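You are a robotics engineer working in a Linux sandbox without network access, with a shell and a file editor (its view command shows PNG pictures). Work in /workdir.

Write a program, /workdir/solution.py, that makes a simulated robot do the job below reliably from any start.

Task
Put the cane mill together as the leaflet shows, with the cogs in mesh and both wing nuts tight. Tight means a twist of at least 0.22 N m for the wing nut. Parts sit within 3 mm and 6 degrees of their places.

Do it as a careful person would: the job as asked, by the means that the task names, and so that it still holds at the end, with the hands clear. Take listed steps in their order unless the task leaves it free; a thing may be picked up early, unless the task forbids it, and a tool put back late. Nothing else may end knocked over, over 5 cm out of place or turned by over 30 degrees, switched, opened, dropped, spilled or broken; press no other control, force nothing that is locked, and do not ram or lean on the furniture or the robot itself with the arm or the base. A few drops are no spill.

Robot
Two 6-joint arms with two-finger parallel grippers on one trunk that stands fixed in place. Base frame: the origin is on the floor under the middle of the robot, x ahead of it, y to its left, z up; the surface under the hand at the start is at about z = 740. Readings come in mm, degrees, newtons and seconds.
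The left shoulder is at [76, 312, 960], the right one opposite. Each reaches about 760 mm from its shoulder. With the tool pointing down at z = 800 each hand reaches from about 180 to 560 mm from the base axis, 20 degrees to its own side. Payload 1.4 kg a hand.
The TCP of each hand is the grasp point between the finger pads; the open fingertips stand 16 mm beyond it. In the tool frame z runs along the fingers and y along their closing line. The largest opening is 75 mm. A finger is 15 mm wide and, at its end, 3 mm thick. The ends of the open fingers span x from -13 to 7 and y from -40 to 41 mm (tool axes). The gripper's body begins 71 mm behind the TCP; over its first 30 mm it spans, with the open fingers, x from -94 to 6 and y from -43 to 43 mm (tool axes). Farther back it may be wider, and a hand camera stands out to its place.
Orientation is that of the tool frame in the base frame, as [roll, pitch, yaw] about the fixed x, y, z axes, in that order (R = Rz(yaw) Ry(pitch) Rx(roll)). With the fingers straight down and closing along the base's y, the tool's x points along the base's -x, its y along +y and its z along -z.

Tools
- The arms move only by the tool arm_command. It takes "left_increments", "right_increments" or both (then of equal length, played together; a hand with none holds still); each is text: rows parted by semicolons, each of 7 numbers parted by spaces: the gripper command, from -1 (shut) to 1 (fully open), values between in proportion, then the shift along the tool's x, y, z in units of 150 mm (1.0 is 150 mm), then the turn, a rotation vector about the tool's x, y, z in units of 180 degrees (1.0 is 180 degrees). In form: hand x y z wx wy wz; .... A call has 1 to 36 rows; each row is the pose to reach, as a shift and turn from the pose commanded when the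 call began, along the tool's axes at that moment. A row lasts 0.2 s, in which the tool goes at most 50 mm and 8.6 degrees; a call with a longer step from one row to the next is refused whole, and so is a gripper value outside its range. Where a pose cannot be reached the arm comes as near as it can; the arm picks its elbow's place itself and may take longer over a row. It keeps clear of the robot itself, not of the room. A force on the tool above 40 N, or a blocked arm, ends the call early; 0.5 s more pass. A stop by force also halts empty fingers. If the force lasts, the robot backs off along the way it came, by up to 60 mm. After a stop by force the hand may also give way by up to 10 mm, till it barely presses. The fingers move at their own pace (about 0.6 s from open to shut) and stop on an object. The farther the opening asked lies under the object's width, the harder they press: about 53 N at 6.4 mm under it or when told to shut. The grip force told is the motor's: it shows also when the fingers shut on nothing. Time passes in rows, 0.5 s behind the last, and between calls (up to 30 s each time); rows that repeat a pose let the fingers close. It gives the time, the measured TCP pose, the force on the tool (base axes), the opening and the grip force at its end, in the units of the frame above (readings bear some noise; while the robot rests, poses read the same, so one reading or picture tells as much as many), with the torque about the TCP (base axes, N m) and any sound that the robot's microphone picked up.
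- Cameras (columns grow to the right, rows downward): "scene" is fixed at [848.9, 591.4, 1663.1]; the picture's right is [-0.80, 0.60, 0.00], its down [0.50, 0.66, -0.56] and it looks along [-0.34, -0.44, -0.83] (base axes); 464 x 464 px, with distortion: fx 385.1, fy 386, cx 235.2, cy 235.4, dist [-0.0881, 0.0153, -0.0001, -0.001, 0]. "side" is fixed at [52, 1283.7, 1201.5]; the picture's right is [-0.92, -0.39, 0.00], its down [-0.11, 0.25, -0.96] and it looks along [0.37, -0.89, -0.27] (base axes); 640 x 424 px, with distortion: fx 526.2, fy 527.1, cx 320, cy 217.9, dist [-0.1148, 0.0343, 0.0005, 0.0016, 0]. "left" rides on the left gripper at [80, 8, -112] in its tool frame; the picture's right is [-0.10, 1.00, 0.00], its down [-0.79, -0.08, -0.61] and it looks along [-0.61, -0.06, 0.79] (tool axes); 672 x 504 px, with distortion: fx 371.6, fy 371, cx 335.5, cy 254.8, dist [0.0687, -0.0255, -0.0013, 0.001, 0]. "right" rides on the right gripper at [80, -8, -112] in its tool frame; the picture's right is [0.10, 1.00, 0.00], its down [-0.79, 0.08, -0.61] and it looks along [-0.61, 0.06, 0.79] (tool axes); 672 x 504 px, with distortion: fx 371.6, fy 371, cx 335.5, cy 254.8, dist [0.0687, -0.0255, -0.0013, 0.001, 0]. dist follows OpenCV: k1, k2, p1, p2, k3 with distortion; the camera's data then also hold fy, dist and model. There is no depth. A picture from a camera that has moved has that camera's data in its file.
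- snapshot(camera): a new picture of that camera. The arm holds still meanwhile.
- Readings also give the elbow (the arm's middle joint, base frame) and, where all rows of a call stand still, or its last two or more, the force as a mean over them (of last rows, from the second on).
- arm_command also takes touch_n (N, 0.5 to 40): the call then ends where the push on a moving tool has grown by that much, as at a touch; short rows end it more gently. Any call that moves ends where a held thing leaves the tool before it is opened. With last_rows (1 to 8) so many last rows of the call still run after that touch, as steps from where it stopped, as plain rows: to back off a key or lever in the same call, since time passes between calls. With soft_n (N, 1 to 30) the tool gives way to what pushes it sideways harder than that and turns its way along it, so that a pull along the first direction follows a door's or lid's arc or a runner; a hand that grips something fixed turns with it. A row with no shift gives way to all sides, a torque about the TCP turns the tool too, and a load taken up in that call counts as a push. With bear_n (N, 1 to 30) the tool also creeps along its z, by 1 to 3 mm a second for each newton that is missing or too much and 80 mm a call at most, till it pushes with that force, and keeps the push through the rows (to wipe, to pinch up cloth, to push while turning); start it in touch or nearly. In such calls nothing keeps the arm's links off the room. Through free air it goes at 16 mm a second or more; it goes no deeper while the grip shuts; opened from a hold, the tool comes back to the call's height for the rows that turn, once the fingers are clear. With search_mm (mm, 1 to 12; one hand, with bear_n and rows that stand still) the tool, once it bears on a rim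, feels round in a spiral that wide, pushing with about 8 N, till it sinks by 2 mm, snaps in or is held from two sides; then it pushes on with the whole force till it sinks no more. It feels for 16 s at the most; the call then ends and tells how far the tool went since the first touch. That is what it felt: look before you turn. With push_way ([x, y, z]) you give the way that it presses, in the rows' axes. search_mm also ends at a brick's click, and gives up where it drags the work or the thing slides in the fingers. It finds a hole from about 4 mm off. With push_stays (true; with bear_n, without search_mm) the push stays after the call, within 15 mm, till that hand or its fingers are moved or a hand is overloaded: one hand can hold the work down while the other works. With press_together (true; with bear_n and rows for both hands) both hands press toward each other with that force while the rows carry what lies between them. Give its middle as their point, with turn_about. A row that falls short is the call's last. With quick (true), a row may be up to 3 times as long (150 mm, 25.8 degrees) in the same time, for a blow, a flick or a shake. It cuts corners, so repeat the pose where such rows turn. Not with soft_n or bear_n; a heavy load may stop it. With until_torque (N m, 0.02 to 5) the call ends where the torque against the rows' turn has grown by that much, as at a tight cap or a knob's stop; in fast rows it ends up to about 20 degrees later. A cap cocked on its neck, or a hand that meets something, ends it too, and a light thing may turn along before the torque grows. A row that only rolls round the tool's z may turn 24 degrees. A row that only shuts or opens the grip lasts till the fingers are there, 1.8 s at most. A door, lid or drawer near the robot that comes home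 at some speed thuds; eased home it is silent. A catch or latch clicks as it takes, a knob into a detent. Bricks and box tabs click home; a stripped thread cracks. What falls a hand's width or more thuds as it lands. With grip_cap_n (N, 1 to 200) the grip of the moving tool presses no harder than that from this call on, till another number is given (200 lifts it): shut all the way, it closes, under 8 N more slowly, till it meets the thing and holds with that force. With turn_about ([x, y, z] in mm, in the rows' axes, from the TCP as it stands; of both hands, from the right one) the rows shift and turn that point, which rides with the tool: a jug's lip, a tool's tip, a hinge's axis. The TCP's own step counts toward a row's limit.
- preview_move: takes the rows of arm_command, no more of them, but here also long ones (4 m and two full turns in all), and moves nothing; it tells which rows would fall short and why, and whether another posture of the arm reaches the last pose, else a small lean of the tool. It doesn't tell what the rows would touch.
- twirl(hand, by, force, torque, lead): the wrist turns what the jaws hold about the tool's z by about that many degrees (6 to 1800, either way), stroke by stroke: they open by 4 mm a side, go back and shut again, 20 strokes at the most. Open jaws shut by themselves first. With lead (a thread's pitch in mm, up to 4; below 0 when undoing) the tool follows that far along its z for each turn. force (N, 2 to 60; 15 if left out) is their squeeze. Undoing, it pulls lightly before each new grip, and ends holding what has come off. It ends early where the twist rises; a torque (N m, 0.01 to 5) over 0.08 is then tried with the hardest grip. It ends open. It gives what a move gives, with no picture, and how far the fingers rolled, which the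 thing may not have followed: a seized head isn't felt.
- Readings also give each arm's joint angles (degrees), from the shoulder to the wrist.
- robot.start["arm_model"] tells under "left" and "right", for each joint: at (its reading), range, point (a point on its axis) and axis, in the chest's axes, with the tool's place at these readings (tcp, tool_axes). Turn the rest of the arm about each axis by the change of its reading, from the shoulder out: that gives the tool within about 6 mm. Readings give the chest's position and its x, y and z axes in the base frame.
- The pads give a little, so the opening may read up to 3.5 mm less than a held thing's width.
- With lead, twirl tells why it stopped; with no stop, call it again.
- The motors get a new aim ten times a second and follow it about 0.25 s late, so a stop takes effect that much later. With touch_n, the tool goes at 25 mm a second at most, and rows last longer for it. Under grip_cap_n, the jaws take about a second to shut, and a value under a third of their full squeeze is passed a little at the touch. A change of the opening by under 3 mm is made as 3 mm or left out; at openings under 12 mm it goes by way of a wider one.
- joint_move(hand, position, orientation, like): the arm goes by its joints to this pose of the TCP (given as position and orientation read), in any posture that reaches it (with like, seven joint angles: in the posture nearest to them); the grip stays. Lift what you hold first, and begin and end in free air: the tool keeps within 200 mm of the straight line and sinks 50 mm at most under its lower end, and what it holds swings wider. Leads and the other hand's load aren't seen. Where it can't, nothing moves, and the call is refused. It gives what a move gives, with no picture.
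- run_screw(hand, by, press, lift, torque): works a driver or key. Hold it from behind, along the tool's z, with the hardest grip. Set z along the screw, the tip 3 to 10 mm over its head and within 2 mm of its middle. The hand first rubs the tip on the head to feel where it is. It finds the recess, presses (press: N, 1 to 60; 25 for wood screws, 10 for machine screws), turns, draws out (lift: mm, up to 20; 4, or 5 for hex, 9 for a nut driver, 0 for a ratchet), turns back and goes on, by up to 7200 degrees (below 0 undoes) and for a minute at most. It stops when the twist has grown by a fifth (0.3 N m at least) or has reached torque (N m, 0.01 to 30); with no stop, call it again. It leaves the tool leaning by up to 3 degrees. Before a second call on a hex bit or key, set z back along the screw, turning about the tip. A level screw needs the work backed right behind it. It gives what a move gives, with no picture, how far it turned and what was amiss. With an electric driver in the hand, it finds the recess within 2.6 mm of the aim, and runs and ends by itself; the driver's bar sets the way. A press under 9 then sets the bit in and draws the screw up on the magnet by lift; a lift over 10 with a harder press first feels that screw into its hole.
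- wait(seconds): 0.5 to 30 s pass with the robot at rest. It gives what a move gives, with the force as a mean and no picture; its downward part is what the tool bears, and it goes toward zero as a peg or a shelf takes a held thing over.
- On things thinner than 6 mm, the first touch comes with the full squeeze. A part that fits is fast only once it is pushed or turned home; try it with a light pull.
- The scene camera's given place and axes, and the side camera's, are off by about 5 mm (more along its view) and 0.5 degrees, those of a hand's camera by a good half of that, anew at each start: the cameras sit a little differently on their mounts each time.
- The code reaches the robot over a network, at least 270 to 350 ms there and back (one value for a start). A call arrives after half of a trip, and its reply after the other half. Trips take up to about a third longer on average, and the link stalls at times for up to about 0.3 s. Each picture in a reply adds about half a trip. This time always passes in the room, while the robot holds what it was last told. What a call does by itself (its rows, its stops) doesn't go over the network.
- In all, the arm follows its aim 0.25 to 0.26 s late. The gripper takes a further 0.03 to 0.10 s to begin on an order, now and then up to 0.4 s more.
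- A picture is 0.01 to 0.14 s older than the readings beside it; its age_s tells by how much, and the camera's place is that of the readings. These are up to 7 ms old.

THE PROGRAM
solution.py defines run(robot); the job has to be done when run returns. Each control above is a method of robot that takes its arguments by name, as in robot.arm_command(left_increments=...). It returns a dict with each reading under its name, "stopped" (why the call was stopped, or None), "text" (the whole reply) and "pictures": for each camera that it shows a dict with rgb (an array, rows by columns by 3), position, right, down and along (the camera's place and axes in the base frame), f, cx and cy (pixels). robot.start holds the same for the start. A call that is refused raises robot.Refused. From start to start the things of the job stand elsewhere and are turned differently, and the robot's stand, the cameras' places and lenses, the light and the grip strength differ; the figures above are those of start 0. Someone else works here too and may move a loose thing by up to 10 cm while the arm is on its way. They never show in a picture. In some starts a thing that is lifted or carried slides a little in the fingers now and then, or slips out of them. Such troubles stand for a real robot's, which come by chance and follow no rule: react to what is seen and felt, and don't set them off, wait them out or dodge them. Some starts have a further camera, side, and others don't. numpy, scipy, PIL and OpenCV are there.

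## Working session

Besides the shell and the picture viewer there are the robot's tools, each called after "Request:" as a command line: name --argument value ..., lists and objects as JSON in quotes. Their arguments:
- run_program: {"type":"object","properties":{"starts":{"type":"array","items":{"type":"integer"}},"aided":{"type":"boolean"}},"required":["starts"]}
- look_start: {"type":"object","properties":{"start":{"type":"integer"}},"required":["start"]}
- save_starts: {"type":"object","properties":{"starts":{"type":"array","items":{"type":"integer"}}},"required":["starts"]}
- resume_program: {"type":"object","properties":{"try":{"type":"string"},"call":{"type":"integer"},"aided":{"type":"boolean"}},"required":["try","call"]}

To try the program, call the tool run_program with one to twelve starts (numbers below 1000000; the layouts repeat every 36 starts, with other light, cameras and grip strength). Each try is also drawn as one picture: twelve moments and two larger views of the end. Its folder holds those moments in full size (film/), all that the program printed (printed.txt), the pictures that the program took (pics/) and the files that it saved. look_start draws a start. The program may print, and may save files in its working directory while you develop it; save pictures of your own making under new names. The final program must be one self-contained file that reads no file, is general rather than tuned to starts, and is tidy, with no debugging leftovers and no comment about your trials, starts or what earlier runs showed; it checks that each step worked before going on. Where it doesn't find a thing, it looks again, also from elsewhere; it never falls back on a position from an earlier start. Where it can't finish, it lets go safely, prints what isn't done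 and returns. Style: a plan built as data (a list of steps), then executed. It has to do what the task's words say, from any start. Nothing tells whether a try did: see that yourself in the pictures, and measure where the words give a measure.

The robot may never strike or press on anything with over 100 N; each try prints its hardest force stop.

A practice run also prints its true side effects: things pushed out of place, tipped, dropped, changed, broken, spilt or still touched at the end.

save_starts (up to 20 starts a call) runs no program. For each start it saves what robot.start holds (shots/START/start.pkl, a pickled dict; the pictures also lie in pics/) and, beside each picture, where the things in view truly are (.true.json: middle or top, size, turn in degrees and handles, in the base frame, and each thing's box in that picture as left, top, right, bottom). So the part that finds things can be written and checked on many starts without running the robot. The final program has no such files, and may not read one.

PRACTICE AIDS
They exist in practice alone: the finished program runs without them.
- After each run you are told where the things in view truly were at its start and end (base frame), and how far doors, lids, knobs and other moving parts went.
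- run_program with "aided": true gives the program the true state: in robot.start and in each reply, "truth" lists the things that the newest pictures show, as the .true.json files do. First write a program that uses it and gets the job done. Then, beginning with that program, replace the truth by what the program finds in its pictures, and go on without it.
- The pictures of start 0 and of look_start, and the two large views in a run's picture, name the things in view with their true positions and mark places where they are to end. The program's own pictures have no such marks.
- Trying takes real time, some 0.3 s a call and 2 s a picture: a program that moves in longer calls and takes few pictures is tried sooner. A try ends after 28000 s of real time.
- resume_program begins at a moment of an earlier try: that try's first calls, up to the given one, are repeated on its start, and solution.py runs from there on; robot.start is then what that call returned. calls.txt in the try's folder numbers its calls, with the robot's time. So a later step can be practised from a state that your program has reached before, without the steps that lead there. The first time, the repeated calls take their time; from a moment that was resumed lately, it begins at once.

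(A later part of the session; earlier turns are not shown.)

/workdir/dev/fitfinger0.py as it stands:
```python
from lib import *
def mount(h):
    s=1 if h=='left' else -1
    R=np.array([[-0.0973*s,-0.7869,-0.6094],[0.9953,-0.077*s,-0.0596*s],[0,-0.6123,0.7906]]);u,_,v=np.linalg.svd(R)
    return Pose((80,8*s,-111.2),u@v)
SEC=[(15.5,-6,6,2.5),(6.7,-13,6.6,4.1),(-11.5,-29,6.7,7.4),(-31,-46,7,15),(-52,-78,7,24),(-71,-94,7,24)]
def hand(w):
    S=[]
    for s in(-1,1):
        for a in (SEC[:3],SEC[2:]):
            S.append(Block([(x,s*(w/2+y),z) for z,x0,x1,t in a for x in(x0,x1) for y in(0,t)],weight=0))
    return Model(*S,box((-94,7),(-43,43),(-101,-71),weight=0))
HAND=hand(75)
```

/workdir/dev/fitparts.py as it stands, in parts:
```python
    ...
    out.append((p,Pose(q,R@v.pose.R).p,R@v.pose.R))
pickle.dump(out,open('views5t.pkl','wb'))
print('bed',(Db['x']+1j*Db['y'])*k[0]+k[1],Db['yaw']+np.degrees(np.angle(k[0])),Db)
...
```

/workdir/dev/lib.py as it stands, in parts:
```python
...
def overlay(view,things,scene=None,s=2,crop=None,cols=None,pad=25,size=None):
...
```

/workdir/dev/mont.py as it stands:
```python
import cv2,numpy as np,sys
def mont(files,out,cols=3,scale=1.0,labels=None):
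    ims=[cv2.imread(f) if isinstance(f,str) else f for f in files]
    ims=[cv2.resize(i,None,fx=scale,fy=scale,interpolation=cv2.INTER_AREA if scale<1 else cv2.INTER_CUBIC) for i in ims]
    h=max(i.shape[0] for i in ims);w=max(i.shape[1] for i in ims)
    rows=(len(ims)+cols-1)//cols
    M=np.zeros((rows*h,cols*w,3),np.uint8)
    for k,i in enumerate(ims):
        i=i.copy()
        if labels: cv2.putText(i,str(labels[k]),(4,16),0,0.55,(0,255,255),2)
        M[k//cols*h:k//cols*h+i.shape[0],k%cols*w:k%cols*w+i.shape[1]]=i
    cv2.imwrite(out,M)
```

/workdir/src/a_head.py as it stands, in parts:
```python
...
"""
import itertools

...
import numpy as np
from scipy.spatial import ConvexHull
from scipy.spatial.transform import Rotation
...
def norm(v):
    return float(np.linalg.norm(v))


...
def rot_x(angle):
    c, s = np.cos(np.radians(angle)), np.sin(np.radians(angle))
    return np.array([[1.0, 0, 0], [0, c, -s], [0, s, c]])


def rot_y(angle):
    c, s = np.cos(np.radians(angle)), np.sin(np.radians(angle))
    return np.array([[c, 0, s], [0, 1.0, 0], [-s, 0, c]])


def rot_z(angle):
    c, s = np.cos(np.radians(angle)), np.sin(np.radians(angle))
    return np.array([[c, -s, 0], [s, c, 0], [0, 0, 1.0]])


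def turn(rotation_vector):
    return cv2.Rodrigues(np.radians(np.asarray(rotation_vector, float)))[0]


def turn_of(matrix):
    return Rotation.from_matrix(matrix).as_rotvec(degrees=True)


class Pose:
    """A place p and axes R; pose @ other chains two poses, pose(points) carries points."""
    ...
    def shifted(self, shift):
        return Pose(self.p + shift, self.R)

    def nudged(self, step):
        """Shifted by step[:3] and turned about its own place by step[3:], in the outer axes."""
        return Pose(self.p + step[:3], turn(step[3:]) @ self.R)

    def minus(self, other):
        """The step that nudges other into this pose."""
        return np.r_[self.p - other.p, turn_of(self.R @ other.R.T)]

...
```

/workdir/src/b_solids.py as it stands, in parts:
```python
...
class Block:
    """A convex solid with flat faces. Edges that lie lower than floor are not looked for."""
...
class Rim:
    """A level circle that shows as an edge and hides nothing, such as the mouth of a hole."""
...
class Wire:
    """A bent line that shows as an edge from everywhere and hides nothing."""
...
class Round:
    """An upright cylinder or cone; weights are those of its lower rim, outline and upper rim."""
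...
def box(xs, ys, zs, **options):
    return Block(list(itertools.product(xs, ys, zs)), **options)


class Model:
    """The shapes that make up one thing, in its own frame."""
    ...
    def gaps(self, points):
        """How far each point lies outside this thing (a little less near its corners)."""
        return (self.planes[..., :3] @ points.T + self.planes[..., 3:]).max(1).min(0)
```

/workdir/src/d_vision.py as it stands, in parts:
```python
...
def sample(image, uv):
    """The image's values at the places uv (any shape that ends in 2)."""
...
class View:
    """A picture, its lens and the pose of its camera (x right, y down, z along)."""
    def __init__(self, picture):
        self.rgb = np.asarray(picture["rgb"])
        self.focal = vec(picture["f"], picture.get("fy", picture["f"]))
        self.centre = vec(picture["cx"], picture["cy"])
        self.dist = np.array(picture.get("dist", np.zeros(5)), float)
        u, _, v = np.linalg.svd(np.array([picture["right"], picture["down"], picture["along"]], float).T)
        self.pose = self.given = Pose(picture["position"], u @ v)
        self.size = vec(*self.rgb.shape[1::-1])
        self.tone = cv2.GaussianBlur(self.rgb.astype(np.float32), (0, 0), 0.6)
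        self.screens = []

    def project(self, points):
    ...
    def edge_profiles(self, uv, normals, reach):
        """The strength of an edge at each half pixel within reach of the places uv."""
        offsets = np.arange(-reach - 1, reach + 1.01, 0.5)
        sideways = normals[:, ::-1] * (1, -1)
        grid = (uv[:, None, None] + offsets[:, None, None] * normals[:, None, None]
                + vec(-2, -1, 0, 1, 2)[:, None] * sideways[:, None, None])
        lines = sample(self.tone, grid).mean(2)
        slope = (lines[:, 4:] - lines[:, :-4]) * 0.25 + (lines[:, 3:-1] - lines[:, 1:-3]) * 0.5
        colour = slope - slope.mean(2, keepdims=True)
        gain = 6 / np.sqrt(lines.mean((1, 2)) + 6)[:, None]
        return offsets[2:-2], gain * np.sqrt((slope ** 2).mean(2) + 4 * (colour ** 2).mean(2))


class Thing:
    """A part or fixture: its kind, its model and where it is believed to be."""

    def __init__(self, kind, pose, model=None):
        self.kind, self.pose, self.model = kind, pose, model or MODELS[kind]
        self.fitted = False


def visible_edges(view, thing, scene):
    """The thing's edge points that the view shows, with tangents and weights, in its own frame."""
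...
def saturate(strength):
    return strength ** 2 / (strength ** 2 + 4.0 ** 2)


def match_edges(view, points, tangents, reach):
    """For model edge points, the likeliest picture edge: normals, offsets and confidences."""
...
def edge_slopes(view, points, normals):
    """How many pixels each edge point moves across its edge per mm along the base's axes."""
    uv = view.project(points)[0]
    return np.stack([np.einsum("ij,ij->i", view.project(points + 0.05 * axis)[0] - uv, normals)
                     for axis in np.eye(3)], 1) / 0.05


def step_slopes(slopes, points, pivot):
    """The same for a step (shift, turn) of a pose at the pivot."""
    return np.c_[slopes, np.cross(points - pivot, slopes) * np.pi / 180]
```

```bash
cd /workdir/dev; cat > t3.py <<'E'
import sys,re
import lib
from lib import *
g=float(sys.argv[1])
def edge_profiles(self, uv, normals, reach):
    if not hasattr(self,'lin'): self.lin=cv2.GaussianBlur(((self.rgb/255.)**g*255).astype(np.float32),(0,0),0.6)
    offsets = np.arange(-reach - 1, reach + 1.01, 0.5)
    sideways = normals[:, ::-1] * (1, -1)
    grid = (uv[:, None, None] + offsets[:, None, None] * normals[:, None, None] + vec(-2, -1, 0, 1, 2)[:, None] * sideways[:, None, None])
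    lines = sample(self.lin, grid).mean(2)
    slope = (lines[:, 4:] - lines[:, :-4]) * 0.25 + (lines[:, 3:-1] - lines[:, 1:-3]) * 0.5
    colour = slope - slope.mean(2, keepdims=True)
    m=lines.mean((1,2))/255+1e-3;t=m**(1/g)*255
    gain = (6 / np.sqrt(t + 6)/(g*m**(1-1/g)))[:, None]
    return offsets[2:-2], gain * np.sqrt((slope ** 2).mean(2) + 4 * (colour ** 2).mean(2))
View.edge_profiles=edge_profiles
exec(open(sys.argv[2]).read().replace("pickle.dump(out","(out").split('mont(')[0])
E
for g in 1 1.6 2.2; do python t3.py $g fitparts3.py | cut -c1-220; python t3.py $g fitparts.py | head -1| cut -c1-160;  python t3.py $g fitparts2.py | head -1| cut -c1-120; done
```

```text
med|res| 0.163 bl=129.90(0.08) bw=21.88(0.03) bh=16.29(0.14) bhr=10.40(0.02) brr=4.30(0.06) gl=32.66(0.05) gw=6.86(0.04) gh=60.37(0.16) sr=21.84(0.04) sh=22.31(0.13) si=19.04(0.03) hr=12.40(0.06) hh=42.73(0.24) hr2=9.06(
med|res| 0.327 sr=9.78(0.13) fz=10.22(0.23) fr=13.88(0.02) h=18.05(0.22) br=6.84(0.05) pw=14.70(0.02) ph=81.95(0.22) phr=4.43(0.06) x0=423.70(0.21) y0=314.29(0.
med|res| 0.309 sr=9.90(0.13) fz=11.01(0.24) fr=14.00(0.02) h=18.69(0.23) br=7.06(0.06) pw=14.75(0.02) ph=82.22(0.22) phr=4.71(0.06) x0=425.11(0.21) y0=313.63(0.
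med|res| 0.363 sr=10.01(0.17) fz=11.69(0.26) fr=14.14(0.03) h=19.05(0.25) br=7.16(0.07) pw=14.79(0.02) ph=82.42(0.23) phr=4.93(0.06) x0=425.31(0.20) y0=313.43(0Traceback (most recent call last):
  File "/workdir/dev/t3.py", line 17, in <module>
    exec(open(sys.argv[2]).read().replace("pickle.dump(out","(out").split('mont(')[0])
    ~~~~^^^^^^^^^^^^^^^^^^^^^^^^^^^^^^^^^^^^^^^^^^^^^^^^^^^^^^^^^^^^^^^^^^^^^^^^^^^^^^
  File "<string>", line 4, in <module>
EOFError: Ran out of input
Traceback (most recent call last):
  File "/workdir/dev/t3.py", line 17, in <module>
    exec(open(sys.argv[2]).read().replace("pickle.dump(out","(out").split('mont(')[0])
    ~~~~^^^^^^^^^^^^^^^^^^^^^^^^^^^^^^^^^^^^^^^^^^^^^^^^^^^^^^^^^^^^^^^^^^^^^^^^^^^^^^
  File "<string>", line 4, in <module>
EOFError: Ran out of input
Traceback (most recent call last):
  File "/workdir/dev/t3.py", line 17, in <module>
    exec(open(sys.argv[2]).read().replace("pickle.dump(out","(out").split('mont(')[0])
    ~~~~^^^^^^^^^^^^^^^^^^^^^^^^^^^^^^^^^^^^^^^^^^^^^^^^^^^^^^^^^^^^^^^^^^^^^^^^^^^^^^
  File "<string>", line 4, in <module>
EOFError: Ran out of input
Traceback (most recent call last):
  File "/workdir/dev/t3.py", line 17, in <module>
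    exec(open(sys.argv[2]).read().replace("pickle.dump(out","(out").split('mont(')[0])
    ~~~~^^^^^^^^^^^^^^^^^^^^^^^^^^^^^^^^^^^^^^^^^^^^^^^^^^^^^^^^^^^^^^^^^^^^^^^^^^^^^^
  File "<string>", line 4, in <module>
EOFError: Ran out of input
Traceback (most recent call last):
  File "/workdir/dev/t3.py", line 17, in <module>
    exec(open(sys.argv[2]).read().replace("pickle.dump(out","(out").split('mont(')[0])
    ~~~~^^^^^^^^^^^^^^^^^^^^^^^^^^^^^^^^^^^^^^^^^^^^^^^^^^^^^^^^^^^^^^^^^^^^^^^^^^^^^^
  File "<string>", line 4, in <module>
EOFError: Ran out of input
```

```bash
cd /workdir/dev; python fitparts.py >/dev/null; sed -i "s/.replace(\"pickle.dump(out\",\"(out\")/.replace(\"'views5t.pkl','wb'\",\"'junk.pkl','wb'\")/" t3.py
for g in 1 1.6 2.2; do python t3.py $g fitparts3.py | cut -c1-220;  python t3.py $g fitparts2.py | head -1| cut -c1-120; done
```

```text
med|res| 0.163 bl=129.90(0.08) bw=21.88(0.03) bh=16.29(0.14) bhr=10.40(0.02) brr=4.30(0.06) gl=32.66(0.05) gw=6.86(0.04) gh=60.37(0.16) sr=21.84(0.04) sh=22.31(0.13) si=19.04(0.03) hr=12.40(0.06) hh=42.73(0.24) hr2=9.06(
med|res| 0.155 br=21.62(0.02) b0=15.01(0.27) b1=84.58(0.24) sr=5.81(0.03) rl=118.08(0.08) rw=26.21(0.04) rh=20.45(0.28) 
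med|res| 0.148 bl=129.99(0.07) bw=21.84(0.03) bh=16.48(0.14) bhr=10.52(0.02) brr=4.48(0.05) gl=32.78(0.05) gw=6.90(0.04) gh=60.44(0.16) sr=21.81(0.04) sh=22.39(0.13) si=19.11(0.03) hr=12.51(0.06) hh=42.90(0.24) hr2=9.06(
med|res| 0.123 br=21.72(0.02) b0=14.86(0.27) b1=84.72(0.24) sr=5.89(0.03) rl=118.22(0.08) rw=26.15(0.04) rh=20.54(0.27) 
med|res| 0.157 bl=130.08(0.07) bw=21.80(0.03) bh=16.55(0.14) bhr=10.63(0.02) brr=4.64(0.05) gl=32.83(0.05) gw=6.88(0.04) gh=60.46(0.16) sr=21.82(0.04) sh=22.44(0.13) si=19.17(0.03) hr=12.63(0.06) hh=43.04(0.24) hr2=9.04(
med|res| 0.123 br=21.79(0.02) b0=14.73(0.27) b1=84.82(0.24) sr=5.96(0.03) rl=118.33(0.08) rw=26.07(0.04) rh=20.62(0.27) 
```

```bash
cd /workdir/src; python - <<'E'
s=open('b_solids.py').read()
s+='''
    def skin(self, step):
        """Points that cover the surface at about this spacing."""
        low, high = self.corners.min(0), self.corners.max(0)
        axes = [np.linspace(a, b, int((b - a) / step) + 2) for a, b in zip(low, high)]
        grid = np.stack(np.meshgrid(*axes), -1).reshape(-1, 3)
        heights = self.planes[..., :3] @ grid.T + self.planes[..., 3:]
        solid = heights.max(1).argmin(0)
        heights = heights[solid, :, np.arange(len(grid))]
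        gaps, normals = heights.max(1), self.planes[solid, heights.argmax(1), :3]
        points = (grid - normals * gaps[:, None])[np.abs(gaps) < 0.55 * step]
        return np.vstack([points[self.gaps(points) < 0.3], self.corners])


'''
s=s.replace(".max(1).min(0)\n\n\n    def skin",".max(1).min(0)\n\n    def skin")
open('b_solids.py','w').write(s)
s=open('d_vision.py').read()
s=s.replace("""        self.tone = cv2.GaussianBlur(self.rgb.astype(np.float32), (0, 0), 0.6)
""","""        self.light = cv2.GaussianBlur(self.rgb.astype(np.float32) ** 2 / 255, (0, 0), 0.6)
""").replace("lines = sample(self.tone, grid)","lines = sample(self.light, grid)").replace("""        gain = 6 / np.sqrt(lines.mean((1, 2)) + 6)[:, None]
""","""        tone = np.sqrt(255 * lines.mean((1, 2)) + 64)[:, None]
        gain = 765 / (tone * np.sqrt(tone + 6))
""")
open('d_vision.py','w').write(s)
E
cat > c_models.py <<'E'
# ---------------------------------------------------------------------------------- the mill
# Each part's frame stands under its axis. The bed's lies on its top, in the middle hole, with
# x along the row of holes to the right and y away from the spout.

TABLE = 740.0
BED_HEIGHT = 34.0
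HOLES, RODS, PEGS, RECESS = (-52, 0, 52), (-112, 112), ((3, -44), (49, -44)), (-46, -54)


def roller(*top):
    tooth = [(r, side * half, z) for r, half in ((21, 2.8), (28.8, 1.6)) for side in (-1, 1) for z in (72, 81)]
    tooth += [(r, 0, z) for r in (21, 28.8) for z in (69, 84)]
    teeth = [Block(tooth @ rot_z(30 * k).T, weight=0.15) for k in range(12)]
    return Model(Round(6, 1, 16, weights=(0.5, 1, 0)), Round(22, 16, 86, weights=(1, 1, 1)), *teeth, *top)


def wing_nut():
    outline = [(7, 2), (7, 10), (15, 20), (21, 20), (24, 15), (19, 6)]
    wings = [Block([(side * x, y, z) for x, z in outline for y in (-2.5, 2.5)], step=1.5) for side in (-1, 1)]
    return Model(Round(9, 0, 12, top_radius=8, weights=(0.5, 1, 1), step=1.5), Rim(4.5, 12, step=1.5), *wings)


MODELS = {
    "bed": Model(box((-145, 145), (-82, 46), (-BED_HEIGHT, 0), floor=-1, step=5),
                 Rim(22.6, 0, RECESS, step=3), *[Rim(10.6, 0, (x, 0)) for x in HOLES],
                 *[Round(4, 0, 113.5, (x, 0), weights=(0, 0.5, 1), step=4) for x in RODS],
                 *[Round(2.5, 0, 10, at, weights=(0, 0, 0)) for at in PEGS]),
    "rack": Model(box((-118, 118), (-26, 26), (0, 22), floor=1, step=5)),
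    "bush": Model(Round(10, 0, 12, weights=(0.5, 1, 0), step=2), Round(14, 12, 19, weights=(1, 1, 1), step=2),
                  Rim(7, 19, weight=0.4)),
    "side roller": roller(Round(6, 86, 113, weights=(0, 1, 0.5))),
    "drive roller": roller(Round(6, 86, 130, weights=(0, 1, 0)),
                           box((-4.3, 4.3), (-4.3, 4.3), (130, 146), floor=131, step=2)),
    "post": Model(box((-15, 15), (-15, 15), (0, 82)), Rim(4.8, 82)),
    "beam": Model(box((-130, 130), (-22, 22), (0, 18), step=4),
                  *[Rim(10.6, 18, (x, 0)) for x in HOLES], *[Rim(4.7, 18, (x, 0)) for x in RODS]),
    "guide": Model(box((-33, 33), (-7, 7), (0, 62))),
    "strainer": Model(Round(22, 0, 24, weights=(0.4, 1, 1)), Rim(19.2, 24)),
    "crank": Model(box((-13, 13), (-13, 13), (0, 23), step=2), box((13, 128), (-8, 8), (0, 12)),
                   Round(4, 12, 43, (118, 0))),
    "grip": Model(Round(11.5, 0, 38, top_radius=13, weights=(0.5, 1, 0)),
                  Round(13, 38, 46, top_radius=9, weights=(1, 1, 1))),
    "wing nut": wing_nut(),
}

# ---------------------------------------------------------------------------------- the hands
# A finger's sections are (z, least x, greatest x, thickness) in the tool's frame.

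FINGER = ((15.5, -6, 6, 2.6), (6.7, -13, 6.6, 4.2), (-11.5, -29, 6.7, 7.4), (-31, -46, 7, 15),
          (-52, -78, 7, 24), (-71, -94, 7, 24))
FINGER_LINES = (((6.6, 2.85, 15), (6.7, 7.45, -11.5), (6.9, 9.8, -18.6), (7, 14.9, -30.7), (7, 23.75, -52)),
                ((-6, 0.63, 14.5), (-12.9, 0.48, 6.7), (-24.8, 0.94, -6.9), (-40, 1.98, -24.1)),
                ((5.2, 0.7, 15.5), (5.2, 2.1, 15.5)))


@functools.lru_cache(None)
def hand_model(opening):
    shapes = [box((-94, 7), (-43, 43), (-101, -71), weight=0)]
    for side in (-1, 1):
        for sections in (FINGER[:3], FINGER[2:]):
            shapes.append(Block([(x, side * (opening / 2 + y), z) for z, *xs, thickness in sections
                                 for x in xs for y in (0, thickness)], weight=0))
        shapes += [Wire([(x, side * (opening / 2 + y), z) for x, y, z in line]) for line in FINGER_LINES]
    return Model(*shapes)


def beads(a, b, radius):
    """Balls (x, y, z, radius) that fill a rod from a to b."""
    count = int(norm(np.subtract(b, a)) / (0.7 * radius)) + 2
    return np.c_[np.linspace(a, b, count), np.full(count, radius)]


@functools.lru_cache(None)
def hand_balls(opening, side):
    fingers = Model(*hand_model(opening).solids[1:])
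    fine, coarse = fingers.skin(4.5), hand_model(opening).skin(7.5)
    points = np.vstack([fine[fine[:, 2] > -20], coarse[coarse[:, 2] <= -20]])
    return np.vstack([np.c_[points, np.zeros(len(points))], beads((-44, 0, -125), (-44, 0, -170), 35),
                      beads((-10, 0, -125), (70, 8 * side, -122), 12), [(85, 8 * side, -118, 21)]])


E
cat > e_fit.py <<'E'
# ----------------------------------------------------------------------------------- fitting

def loose(*sigmas, axes=np.eye(3)):
    """The spread of a pose: how far it may shift along, and turn about, each of the axes."""
    return (np.kron(np.eye(2), axes) * sigmas)[:, np.flatnonzero(sigmas)]


def fit(views, things, scene, spreads, reaches):
    """Moves the views and things that have a spread until the things' edges meet the pictures'.

    Returns how much the pictures told about each of them, as an information matrix of its step.
    """
    starts = {owner: owner.pose for owner in spreads}
    columns = {owner: slice(6 * k, 6 * k + 6) for k, owner in enumerate(spreads)}
    basis = block_diag(*spreads.values())
    amounts, edges = np.zeros(basis.shape[1]), {}
    for count, reach in enumerate(reaches):
        told, pull = np.zeros((len(basis), len(basis))), np.zeros(len(basis))
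        for view, thing in itertools.product(views, things):
            if count % 3 == 0:
                edges[view, thing] = visible_edges(view, thing, scene)
            points, tangents, weights = edges[view, thing]
            if len(points) < 4:
                continue
            points = thing.pose(points)
            _, normals, offsets, trust = match_edges(view, points, tangents @ thing.pose.R.T, reach)
            slopes, rates = edge_slopes(view, points, normals), np.zeros((len(points), len(basis)))
            for owner, sense in ((thing, 1), (view, -1)):
                if owner in spreads:
                    rates[:, columns[owner]] = sense * step_slopes(slopes, points, owner.pose.p)
            weights = weights * trust / (1 + (offsets / (0.6 * reach)) ** 2) ** 2 / 0.8 ** 2
            told += rates.T @ (rates * weights[:, None])
            pull += rates.T @ (weights * offsets)
        amounts += np.linalg.solve(basis.T @ told @ basis + np.eye(len(amounts)), basis.T @ pull - amounts)
        for owner in spreads:
            owner.pose = starts[owner].nudged((basis @ amounts)[columns[owner]])
    return {owner: told[part, part] for owner, part in columns.items()}


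def edge_support(views, thing, scene):
    """The share of the thing's visible edges that the pictures confirm, and how many there are."""
    met = total = 0.0
    for view in views:
        points, tangents, weights = visible_edges(view, thing, scene)
        if len(points):
            _, _, offsets, trust = match_edges(view, thing.pose(points), tangents @ thing.pose.R.T, 1.0)
            met += weights @ (trust * np.exp(-0.5 * (offsets / 0.8) ** 2))
            total += weights.sum()
    return met / (total + 3), total


E
sed -i 's/^import itertools/import functools\nimport itertools/; s/^from scipy.spatial import ConvexHull/from scipy.linalg import block_diag\nfrom scipy.spatial import ConvexHull/' a_head.py
cd ../dev; cat > t2.py <<'E'
from lib import *
import time
t=time.time();print(hand_balls(40,1).shape,time.time()-t)
for k,m in MODELS.items(): print(k,len(m.skin(6)),m.planes.shape)
L=pickle.load(open('../runs/008_start0/log.pkl','rb'))
S=[e for e in L if e[0]=='snap' and e[1]=='right']
mont([e[2]['rgb'][:,:,::-1] for e in S],'m1.png',3)
print([ (e[1],e[3]['text'] if 'text' in e[3] else '') for e in L if e[0]=='move'][:2])
print([e[3].get('text') for e in L if e[0]=='move' and e[3]['stopped']][:1])
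E
python t2.py
```

```text
(1393, 4) 0.008544206619262695
bed 3310 (5, 14, 4)
rack 1122 (1, 6, 4)
bush 164 (2, 14, 4)
side roller 821 (15, 14, 4)
drive roller 833 (16, 14, 4)
post 418 (1, 6, 4)
beam 1130 (1, 6, 4)
guide 412 (1, 6, 4)
strainer 290 (1, 14, 4)
crank 380 (3, 14, 4)
grip 240 (2, 14, 4)
wing nut 116 (3, 14, 4)
[(None, "t: 3.9\nleft_position: [554.2, 119.1, 1005.8]\nleft_orientation: [178.4, 64.2, 176.9]\nleft_wrist_force: [-0.1, -0.6, 0.3]\nleft_moment: [0.05, 0.04, 0.03]\nleft_width: 75.1\nleft_finger_force: 0.1\nleft_joint angles: [26.2, 16.5, 0.0, 101.2, 0.3, 112.3, 10.6]\nleft_elbow: [145.0, 258.0, 1213.0]\nright_position: [494.5, -134.3, 1008.2]\nright_orientation: [178.0, 58.6, -102.7]\nright_wrist_force: [-3.1, -0.1, -0.3]\nright_moment: [-0.03, 0.03, 0.0]\nright_width: 75.1\nright_finger_force: 0.0\nright_joint angles: [6.7, 25.2, 0.0, 78.6, 50.5, 35.3, -58.2]\nright_elbow: [191.0, -284.9, 1199.0]\nleft joints allow a turn about the tool's z of: [130.0, -100.0]\nright joints allow a turn about the tool's z of: [180.0, -60.0]\nchest position: [0.1, 0.0, 960.1]\nchest axes: [[1.0, 0.0, 0.0], [0.0, 1.0, 0.0], [0.0, 0.0, 1.0]]"), (None, "t: 6.3\nleft_position: [557.5, 118.4, 1010.5]\nleft_orientation: [-179.2, 65.6, -179.9]\nleft_wrist_force: [-0.4, -0.1, 0.9]\nleft_mean force: [0.13, -0.24, 1.27]\nleft_moment: [0.0, 0.0, -0.03]\nleft_width: 55.9\nleft_finger_force: 0.1\nleft_joint angles: [26.2, 16.5, 0.0, 101.3, -1.1, 113.0, 11.5]\nleft_elbow: [145.0, 258.0, 1213.0]\nright_position: [494.7, -134.1, 1008.7]\nright_orientation: [178.4, 58.8, -102.3]\nright_wrist_force: [-2.3, 0.4, -0.7]\nright_mean force: [-2.95, 0.39, -0.81]\nright_moment: [-0.05, 0.02, -0.05]\nright_width: 75.1\nright_finger_force: 0.1\nright_joint angles: [6.7, 25.2, 0.0, 78.5, 50.5, 35.1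, -58.4]\nright_elbow: [191.0, -284.9, 1199.0]\nleft joints allow a turn about the tool's z of: [130.0, -100.0]\nchest position: [0.1, 0.0, 960.1]\nchest axes: [[1.0, 0.0, 0.0], [0.0, 1.0, 0.0], [0.0, 0.0, 1.0]]")]
["t: 54.2\nleft_position: [346.7, 401.9, 750.0]\nleft_orientation: [179.3, 20.1, -179.7]\nleft_wrist_force: [0.1, -0.2, 1.3]\nleft_mean force: [-11.98, -4.86, 38.81]\nleft_moment: [-0.01, 0.0, -0.01]\nleft_width: 0.0\nleft_finger_force: 0.2\nleft_joint angles: [-20.2, 23.6, 0.0, 136.8, 0.3, 83.9, -18.8]\nleft_elbow: [178.0, 343.0, 1202.2]\nright_position: [336.0, -238.3, 755.1]\nright_orientation: [179.5, 0.0, -179.4]\nright_wrist_force: [1.5, -1.0, 4.8]\nright_mean force: [-1.7, -1.3, 28.08]\nright_moment: [-0.01, -0.03, -0.01]\nright_width: 0.0\nright_finger_force: 40.5\nright_joint angles: [10.7, 31.8, 0.0, 120.6, 27.6, 89.5, 10.2]\nright_elbow: [216.1, -270.0, 1183.9]\nleft joints allow a turn about the tool's z of: [100.0, -140.0]\nright joints allow a turn about the tool's z of: [110.0, -130.0]\nchest position: [-0.1, -0.0, 960.0]\nchest axes: [[1.0, 0.0, 0.0001], [0.0, 1.0, 0.0], [-0.0001, 0.0, 1.0]]\nstops so far: 1, the hardest at 46 N\nstopped in row 3 (left hand): the force on the tool passed its limit at 46 N (the readings are from after the stop); the commanded pose is now the measured one"]
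```

View /workdir/dev/m1.png

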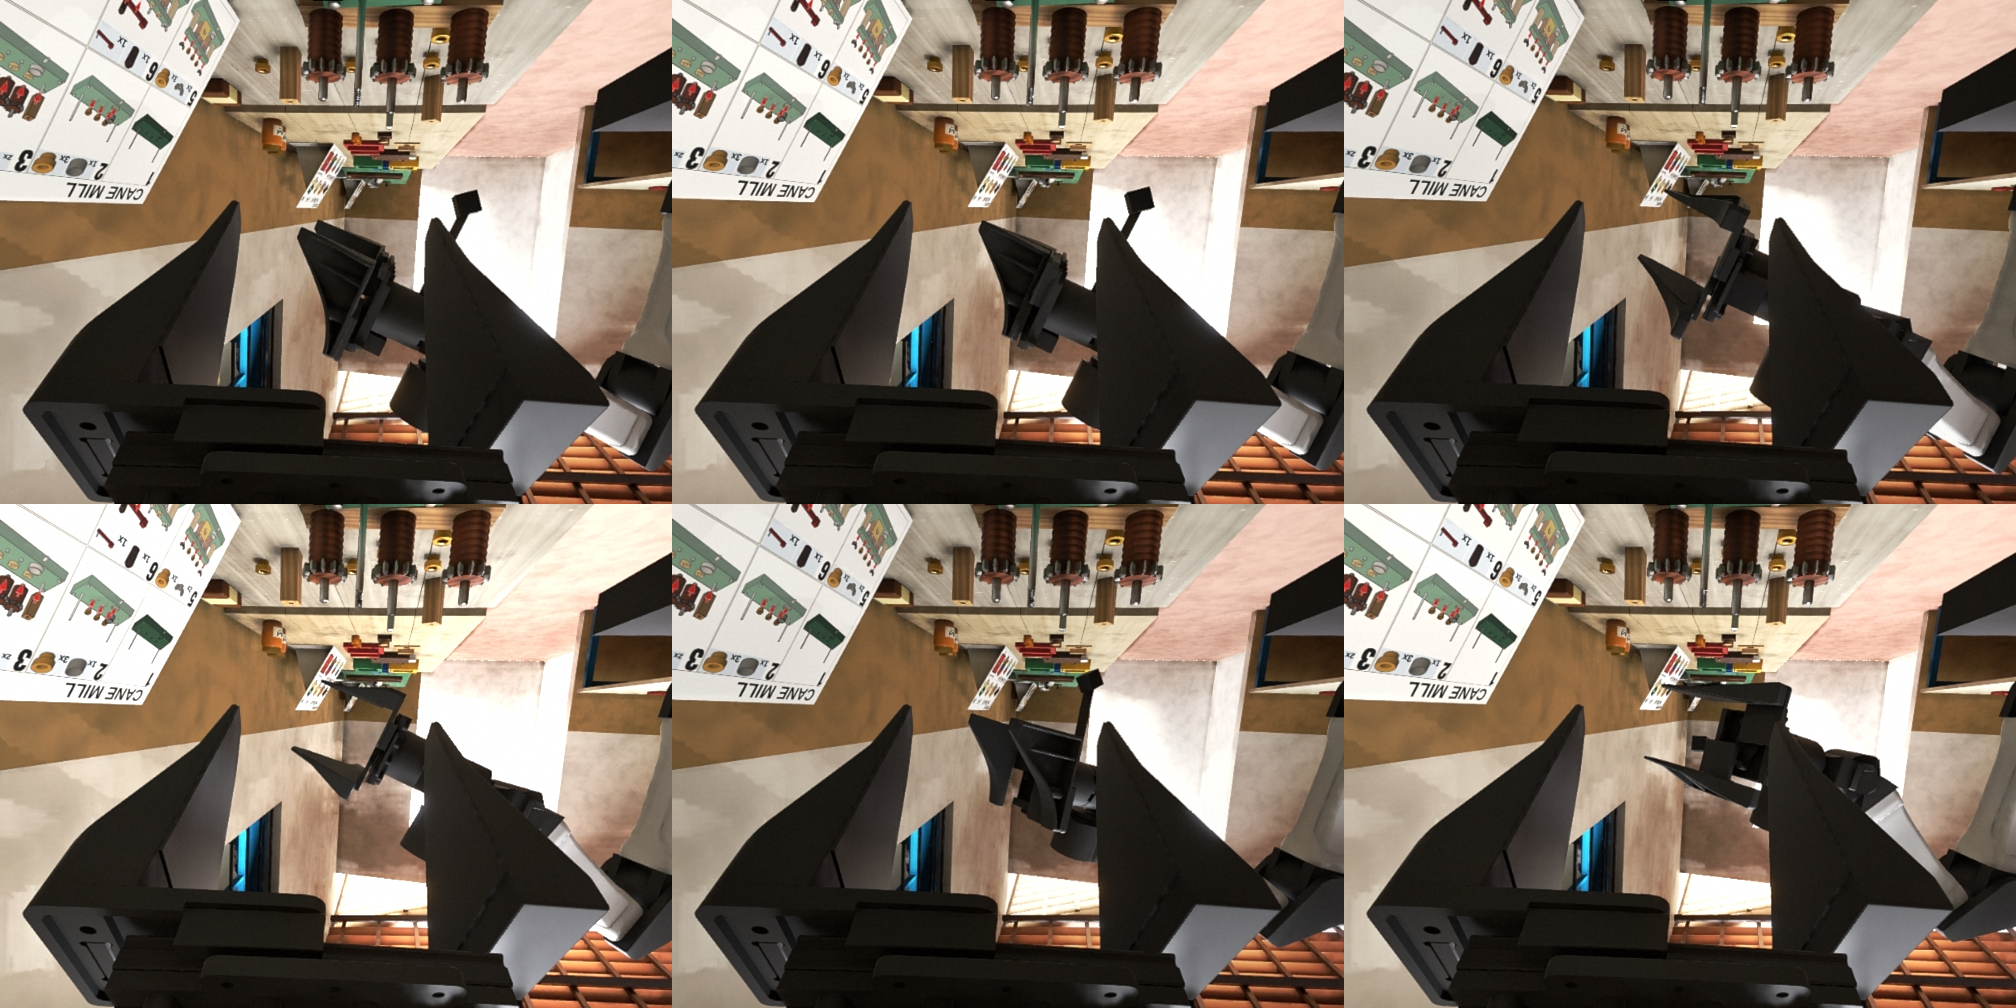

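```bash
cd /workdir/src; cat > f_arm.py <<'E'
# ------------------------------------------------------------------------------------ an arm
# A posture is the six angles that move, counted so that both arms share one chain of links.

LINKS = np.array([[(0, 0, 0), (0, 0, 1)], [(20, 0, 0), (0, 1, 0)], [(0, 0, 264), (0, 1, 0)],
                  [(-60, 0, 245), (0, 1, 0)], [(0, 0, 73.9), (1, 0, 0)], [(0, 0, 0), (0, 0, 1)]])
FLANGE = vec(44, 0, 166.4)
LOWEST, HIGHEST = vec(-100, -80, 32, -83, -83, -113), vec(100, 112, 168, 83, 83, 113)
STIFFNESS = np.radians([80, 80, 80, 10, 10, 10])            # N m per degree
FRICTION = vec(0.2, 1.15, 0.9, 0.7, 0.68, 0.7)              # degrees that a joint trails its command
PLAY = vec(0.07, 0.05, 0.05, 0.08, 0.1, 0.1)                # degrees that no calibration explains
# An arm's errors: joint offsets, sag per N m, shift of the shoulder, shift and turn of the hand.
USUAL_ERRORS = vec(*[0] * 6, 0, 0.1, 0.1, 0.3, 0.3, 0, *[0] * 9)
ERROR_SIZES = vec(*[2.0] * 6, 0.01, 0.06, 0.06, 0.2, 0.2, 0.1, 2, 2, 2, 1.2, 1.2, 1.5, 0.2, 0.2, 0.2)


def chain(posture):
    """The joints' places and axes and the tool's pose, counted from the shoulder."""
    place, R, places, axes = np.zeros(3), np.eye(3), [], []
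    for angle, (link, axis) in zip(posture, LINKS):
        place = place + R @ link
        places.append(place)
        axes.append(R @ axis)
        R = R @ turn(axis * angle)
    return np.array(places), np.array(axes), Pose(place + R @ FLANGE, R)


def unchain(pose):
    """The posture that puts the tool at this pose; the elbow stays straight if it is too far."""
    wrist = pose.p - pose.R @ FLANGE
    swing = np.degrees(np.arctan2(wrist[1], wrist[0]))
    R = rot_z(-swing) @ pose.R
    lean, dip = np.degrees([np.arcsin(np.clip(-R[1, 2], -1, 1)), np.arctan2(R[0, 2], R[2, 2]) % (2 * np.pi)])
    roll = Pose(R=rot_x(-lean) @ rot_y(-dip) @ R).yaw
    out, _, up = vec(norm(wrist[:2]), 0, wrist[2]) - LINKS[1, 0] - rot_y(dip) @ LINKS[4, 0]
    upper, lower = norm(LINKS[2, 0]), norm(LINKS[3, 0])
    bend = np.arccos(np.clip((out ** 2 + up ** 2 - upper ** 2 - lower ** 2) / (2 * upper * lower), -1, 1))
    shoulder = np.degrees(np.arctan2(out, up) - np.arctan2(lower * np.sin(bend), upper + lower * np.cos(bend)))
    elbow = np.degrees(bend - np.arctan2(*LINKS[3, 0, ::2]))
    return vec(swing, shoulder, elbow, dip - shoulder - elbow, lean, roll)


def lever_rates(places, axes, point):
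    """The point's shift per radian of each joint, which is also its torque per newton."""
    return np.cross(axes, point - places).T


def own_weight(posture):
    """The torques that the arm's weight puts on its joints."""
    places, axes, tool = chain(posture)
    torques = np.zeros(6)
    for point, weight, joints in ((places[2], 10, 2), (places[3], 8, 3), (tool((-40, 0, -115)), 12, 6)):
        torques[:joints] -= weight * lever_rates(places, axes, point)[2, :joints] / 1000
    return torques


def aimed(heading, pitch):
    """The tool's axes with the fingers closing level and leaning by pitch toward the heading."""
    return rot_z(heading) @ rot_y(-pitch) @ np.diag([-1.0, 1, -1])


def eased(count):
    return 0.5 - 0.5 * np.cos(np.pi * np.arange(1, count + 1) / count)


class Arm:
    """One arm: where its hand truly is, and commands that make up for its soft, sticky joints."""

    def __init__(self, robot, name):
        self.robot, self.name, self.side = robot, name, 1 if name == "left" else -1
        self.shoulder = np.round(robot.start["chest position"]) + vec(60, 300 * self.side, 0)
        self.errors, self.fix = USUAL_ERRORS.copy(), Pose()
        self.mount = Pose((80, 8 * self.side, -111.2), rot_z(-5.6 * self.side) @ rot_y(-37.75) @ rot_z(90))
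        self.bias, self.band, self.ways = np.zeros(6), FRICTION.copy(), np.zeros(6)
        self.opening, self.held, self.grasp = 75.0, None, None
        self.read(robot.start)
        self.sent = self.posture.copy()

    def read(self, reply):
        R = Rotation.from_euler("xyz", reply[self.name + "_orientation"], degrees=True).as_matrix()
        self.posture = unchain(Pose(reply[self.name + "_position"] - self.shoulder, R))
        self.width, self.reply = reply[self.name + "_width"], reply

    def tool_at(self, posture, errors=None):
        """The hand's true pose when the joints read this posture."""
        offsets, sag, shift, hand = np.split(self.errors if errors is None else errors, [6, 12, 15])
        tool = chain(posture + offsets + sag * own_weight(posture + offsets))[2]
        return tool.shifted(self.shoulder + shift) @ Pose().nudged(hand) @ self.fix

    def posture_for(self, pose):
        offsets, sag, shift, hand = np.split(self.errors, [6, 12, 15])
        angles = unchain((pose @ (Pose().nudged(hand) @ self.fix).inv()).shifted(-self.shoulder - shift))
        return angles - offsets - sag * own_weight(angles - sag * own_weight(angles))

    @property
    def tool(self):
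        return self.tool_at(self.posture)

    def room(self, pose):
        """How many degrees the joint nearest to its limit has left at this pose."""
        posture = self.posture_for(pose)
        return min((posture - LOWEST).min(), (HIGHEST - posture).min())

    def torques(self, force, point):
        """The joint torques with which a point that rides with the hand gives this force."""
        places, axes, _ = chain(self.posture)
        return force @ lever_rates(places + self.shoulder, axes, point) / 1000

    def send(self, commands, opening=None, **options):
        """Plays postures as rows, adding rows where a step is too long. Returns why it stopped."""
        self.opening = self.opening if opening is None else opening
        rows, last = [], self.sent
        for command in commands:
            step = chain(command)[2].minus(chain(last)[2])
            rows += list(np.linspace(last, command, 2 + int(max(norm(step[:3]) / 46, norm(step[3:]) / 8)))[1:])
            last = command
        for first in range(0, len(rows), 36):
            origin, lines = chain(self.sent)[2].inv(), []
            for row in rows[first:first + 36]:
                step = origin @ chain(row)[2]
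                numbers = self.opening / 37.5 - 1, *step.p / 150, *turn_of(step.R) / 180
                lines.append(" ".join(f"{number:.6f}" for number in numbers))
            reply = self.robot.arm_command(**{self.name + "_increments": ";".join(lines)}, **options)
            self.read(reply)
            self.sent = rows[first:first + 36][-1]
            if "commanded pose is now" in reply["text"]:
                self.sent, self.ways = self.posture.copy(), np.zeros(6)
            if reply["stopped"]:
                return reply["stopped"]
        return None

    def follow(self, postures, push=0.0, learn=True, rest=1, **options):
        """Goes through the postures, leading each joint by its friction; push adds joint torques."""
        commands, last, lead = [], self.posture, self.sent - self.posture
        moved = np.zeros(6)
        for count, posture in enumerate(postures, 1):
            going = np.abs(posture - last) > 0.03
            ways = np.where(going, np.sign(posture - last), self.ways)
            lead = np.where(going, self.bias + ways * self.band, lead)
            moved = np.where(ways == self.ways, moved, 0) + np.abs(posture - last) * going
            last, self.ways = np.where(going, posture, last), ways
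            commands.append(last + lead + push / STIFFNESS * count / len(postures))
        stopped = self.send(commands + commands[-1:] * rest, **options)
        if learn and not stopped:
            surprise = (self.sent - self.posture - self.bias - self.ways * self.band) * (moved > 0)
            self.bias += 0.6 * surprise
            self.band = np.clip(self.band + 0.4 * surprise * self.ways, 0.5 * FRICTION, 1.6 * FRICTION)
        return stopped

    def travel(self, corners, pace=1.0, **options):
        """Goes by the joints from corner to corner, slowing down at each."""
        postures, last = [], self.posture
        for corner in corners:
            poses = [chain(posture)[2] for posture in np.linspace(last, corner, 5)]
            steps = [b.minus(a) for a, b in zip(poses, poses[1:])]
            length = 4 * max(max(norm(step[:3]) / 42, norm(step[3:]) / 7.5) for step in steps)
            postures += [last + share * (corner - last) for share in eased(2 + int(1.5 * length / pace))]
            last = corner
        return self.follow(postures, **options)

    def line(self, start, goal, speed):
        """The postures of a straight move at about this many mm a second."""
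        step = goal.minus(start)
        count = 1 + int(max(norm(step[:3]), 3 * norm(step[3:])) / (0.2 * speed) + 0.7)
        return [self.posture_for(start.nudged(share * step)) for share in eased(count)]

    def slide(self, goal, speed=60.0, **options):
        return self.follow(self.line(self.tool, goal, speed), **options)

    def settle(self, goal, within=0.4, tries=4):
        """Corrects the hand's pose until it is within so many mm (and about as many degrees)."""
        for _ in range(tries):
            miss = goal.minus(self.tool)
            if norm(miss[:3]) < within and norm(miss[3:]) < within:
                break
            self.follow([self.posture_for(goal)], rest=2)

    def grip(self, opening, **options):
        return self.send([self.sent] * 3, opening=opening, **options)

    def snapshot(self):
        view = View(self.robot.snapshot(camera=self.name)["pictures"][self.name])
        view.pose = self.tool @ self.mount
        view.screens = [(hand_model(round(self.width)), self.mount.inv(), 1.5)]
        return view

    def find_mount(self, view):
        """Fits the camera's place on the hand to the outline of the fingers in its picture."""
        hand, pose, screens = Thing("hand", Pose(), hand_model(self.width)), view.pose, view.screens
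        view.pose, view.screens = self.mount, []
        fit([view], [hand], [], {view: loose(3, 3, 4, 0.3, 0.3, 0.3)}, (10, 8, 6, 4, 3, 2, 1.5, 1, 1))
        self.mount, view.pose, view.screens = view.pose, pose, screens

    def balls(self, posture, opening, load=None):
        """Balls that cover the hand, what it holds (points in the tool's frame) and the forearm."""
        places, _, tool = chain(posture + self.errors[:6] + self.errors[6:12] * own_weight(posture))
        hand = hand_balls(2 * round(opening / 2), self.side)
        if load is not None:
            hand = np.vstack([hand, np.c_[load, np.zeros(len(load))]])
        links = np.r_[np.linspace(places[2], places[3], 10), np.linspace(places[3], places[4], 4)]
        centres = np.vstack([self.tool_at(posture)(hand[:, :3]), links + self.shoulder])
        return centres, np.r_[hand[:, 3], np.full(len(links), 48)]


E
cd ../dev; cat > t2.py <<'E'
from lib import *
from fitfinger0 import mount
import time
class R: pass
for s in range(0,36,5):
  r=R();r.start=pickle.load(open(f'../shots/{s}/start.pkl','rb'))
  for h in('left','right'):
    a=Arm(r,h);v=View(r.start['pictures'][h]);m0=a.mount;t=time.time();a.find_mount(v)
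    print(h,a.posture,r.start[h+'_joint angles'],m0.minus(mount(h))[3:],a.mount.minus(m0),round(time.time()-t,2),abs(a.posture_for(a.tool)-a.posture).max().round(4))
t=time.time()
for i in range(100):a.tool
print((time.time()-t)/100,own_weight(a.posture))
E
python t2.py
```

```text
left [38.71  5.4  89.54 84.85 -0.1  38.21] [-38.7, 5.4, 0.0, 89.5, 84.9, 90.1, -38.2] [  0.     0.01 -11.19] [ 0.02 -0.85 -0.15  0.06 -0.02 -0.  ] 0.05 0.0001
right [-27.9    6.59  88.61  84.71   0.4  -27.3 ] [-27.9, 6.5, 0.0, 88.7, 84.7, 90.4, -27.3] [-0.    0.01 11.19] [-0.45  0.8  -0.02 -0.   -0.02 -0.02] 0.03 0.0001
left [38.27  3.9  91.16 84.48 -0.27 37.67] [-38.2, 3.9, 0.0, 91.1, 84.5, 90.3, -37.6] [  0.     0.01 -11.19] [-0.56 -1.33  0.68  0.08 -0.01 -0.01] 0.04 0.0001
right [-28.32   6.17  89.52  84.48   0.54 -27.72] [-28.3, 6.2, 0.0, 89.6, 84.4, 90.6, -27.7] [-0.    0.01 11.19] [-0.57 -0.63 -0.4   0.02 -0.01  0.01] 0.03 0.0001
left [36.49  5.83 89.38 84.6  -0.6  35.89] [-36.5, 5.9, 0.0, 89.3, 84.6, 90.6, -35.9] [  0.     0.01 -11.19] [-0.94 -0.18  1.61 -0.03 -0.05  0.02] 0.05 0.0001
right [-30.03   6.02  89.41  84.32   0.44 -29.53] [-30.0, 6.0, 0.0, 89.4, 84.4, 90.4, -29.6] [-0.    0.01 11.19] [-0.7   0.16  0.84  0.05 -0.03 -0.03] 0.03 0.0001
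left [39.51  5.03 90.24 84.51 -0.59 39.01] [-39.5, 5.1, 0.0, 90.2, 84.6, 90.6, -39.0] [  0.     0.01 -11.19] [-0.7  -0.22  0.58 -0.02 -0.04  0.01] 0.02 0.0001
right [-26.93   6.52  88.98  84.41   0.63 -26.33] [-27.0, 6.5, 0.0, 89.0, 84.4, 90.6, -26.3] [-0.    0.01 11.19] [-0.45  0.2   0.18 -0.01 -0.01 -0.  ] 0.01 0.0001
left [40.61  5.04 90.38 84.36 -0.73 40.01] [-40.6, 5.0, 0.0, 90.4, 84.3, 90.7, -40.0] [  0.     0.01 -11.19] [-0.72 -0.9   1.42 -0.01 -0.06  0.02] 0.03 0.0001
right [ 0.22 26.91 93.57 59.52  0.8  -0.58] [0.2, 26.9, 0.0, 93.5, 59.6, 90.8, -0.6] [-0.    0.01 11.19] [ 0.56 -1.34 -0.12  0.02  0.02  0.02] 0.03 0.0001
left [39.59  5.29 89.57 84.84 -0.53 38.89] [-39.6, 5.2, 0.0, 89.6, 84.8, 90.5, -38.9] [  0.     0.01 -11.19] [-0.04 -0.06  0.87  0.   -0.01 -0.  ] 0.05 0.0001
right [-0.29 26.72 93.68 59.5  -0.5  -0.59] [-0.3, 26.8, 0.0, 93.6, 59.6, 89.5, -0.6] [-0.    0.01 11.19] [-0.39  1.45  0.7  -0.01 -0.04 -0.04] 0.06 0.0001
left [40.4   5.09 90.39 84.51 -0.64 39.8 ] [-40.4, 5.0, 0.0, 90.4, 84.5, 90.6, -39.9] [  0.     0.01 -11.19] [ 0.34 -1.48 -1.16  0.02  0.01  0.03] 0.02 0.0001
right [-25.98   6.49  88.96  85.01   0.66 -25.38] [-26.0, 6.5, 0.0, 89.0, 85.0, 90.7, -25.4] [-0.    0.01 11.19] [ 0.25  0.44 -0.42 -0.03  0.03 -0.  ] 0.02 0.0001
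left [37.87  5.54 89.81 84.53 -0.66 37.18] [-37.9, 5.5, 0.0, 89.9, 84.5, 90.6, -37.2] [  0.     0.01 -11.19] [-1.01 -0.54 -0.16 -0.01 -0.04  0.02] 0.02 0.0001
right [-28.48   6.31  88.73  85.09   0.18 -27.98] [-28.5, 6.3, 0.0, 88.8, 85.1, 90.2, -28.0] [-0.    0.01 11.19] [ 0.04  1.22  1.1  -0.05 -0.03 -0.01] 0.02 0.0001
0.00023549318313598633 [ 0.    5.81  4.94 -0.05 -0.02  0.  ]
```

```bash
cd /workdir/src; python - <<'E'
s=open('f_arm.py').read()
s=s.replace("""        self.mount = Pose((80, 8 * self.side, -111.2), rot_z(-5.6 * self.side) @ rot_y(-37.75) @ rot_z(90))
""","")
s=s.replace("""        self.sent = self.posture.copy()

    def read""","""        self.sent = self.posture.copy()
        self.mount = chain(self.posture)[2].shifted(self.shoulder).inv() @ View(robot.start["pictures"][name]).pose

    def read""")
s=s.replace("loose(3, 3, 4, 0.3, 0.3, 0.3)","loose(3, 3, 4, 0.1, 0.1, 0.1)")
open('f_arm.py','w').write(s)
s=open('d_vision.py').read()
s=s.replace("self.pose = self.given = Pose","self.pose = Pose").replace("""        self.screens = []
""","""        self.screens, self.maps = [], {}
""")
s=s.replace("""

class Thing:""","""
    def edge_maps(self, blur):
        \"\"\"For six directions of the normal, how surely an edge runs within blur pixels.\"\"\"
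        if blur not in self.maps:
            tone = np.sqrt(255 * cv2.blur(self.light.mean(2), (5, 5)) + 64)
            slopes = np.array([cv2.Sobel(self.light, -1, *order, ksize=3, scale=1 / 8) for order in ((1, 0), (0, 1))])
            slopes = 2 * slopes - slopes.mean(3, keepdims=True)
            slopes *= (765 / (tone * np.sqrt(tone + 6)))[..., None]
            xx, xy, yy = ((slopes[i] * slopes[j]).mean(2) for i, j in ((0, 0), (0, 1), (1, 1)))
            layers = []
            for angle in np.arange(6) * np.pi / 6:
                c, s = np.cos(angle), np.sin(angle)
                across = c * c * xx + 2 * c * s * xy + s * s * yy
                layer = (across / (xx + yy + 1e-6)) ** 2 * saturate(np.sqrt(np.abs(across)))
                wide = cv2.dilate(layer.astype(np.float32), np.ones((2 * (blur // 2) + 1,) * 2, np.uint8))
                layers.append(cv2.GaussianBlur(wide, (0, 0), 0.5 * blur))
            self.maps[blur] = np.array(layers)
        return self.maps[blur]


class Thing:""")
open('d_vision.py','w').write(s)
E
cd ../dev; cat > t2.py <<'E'
from lib import *
from fitfinger0 import mount
import time
class R: pass
E=[];ims=[]
for s in range(0,36):
  r=R();r.start=pickle.load(open(f'../shots/{s}/start.pkl','rb'))
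  for h in('left','right'):
    a=Arm(r,h);v=View(r.start['pictures'][h]);m0=a.mount;t=time.time();a.find_mount(v)
    v.pose=a.mount;T=Thing('h',Pose(),hand_model(a.width))
    E.append(np.r_[m0.minus(mount(h)),a.mount.minus(mount(h)),edge_support([v],T,[])])
    if s in(3,9,14):ims.append(overlay(v,[T],crop=(150,180,520,330),s=2))
E=np.array(E);print(E.mean(0),E.std(0),E[:,12].min(),sep='\n');mont(ims,'m1.png',2)
t=time.time();v.edge_maps(2);print(time.time()-t)
E
python t2.py
```

```text
[ 0.02  0.03  0.06 -0.01  0.01 -0.    0.86  0.16 -1.15 -0.01  0.01 -0.    0.78 68.  ]
[0.75 0.79 0.16 0.05 0.06 0.04 2.29 1.79 3.09 0.07 0.06 0.05 0.14 0.  ]
0.34577159536243246
0.10754251480102539
```

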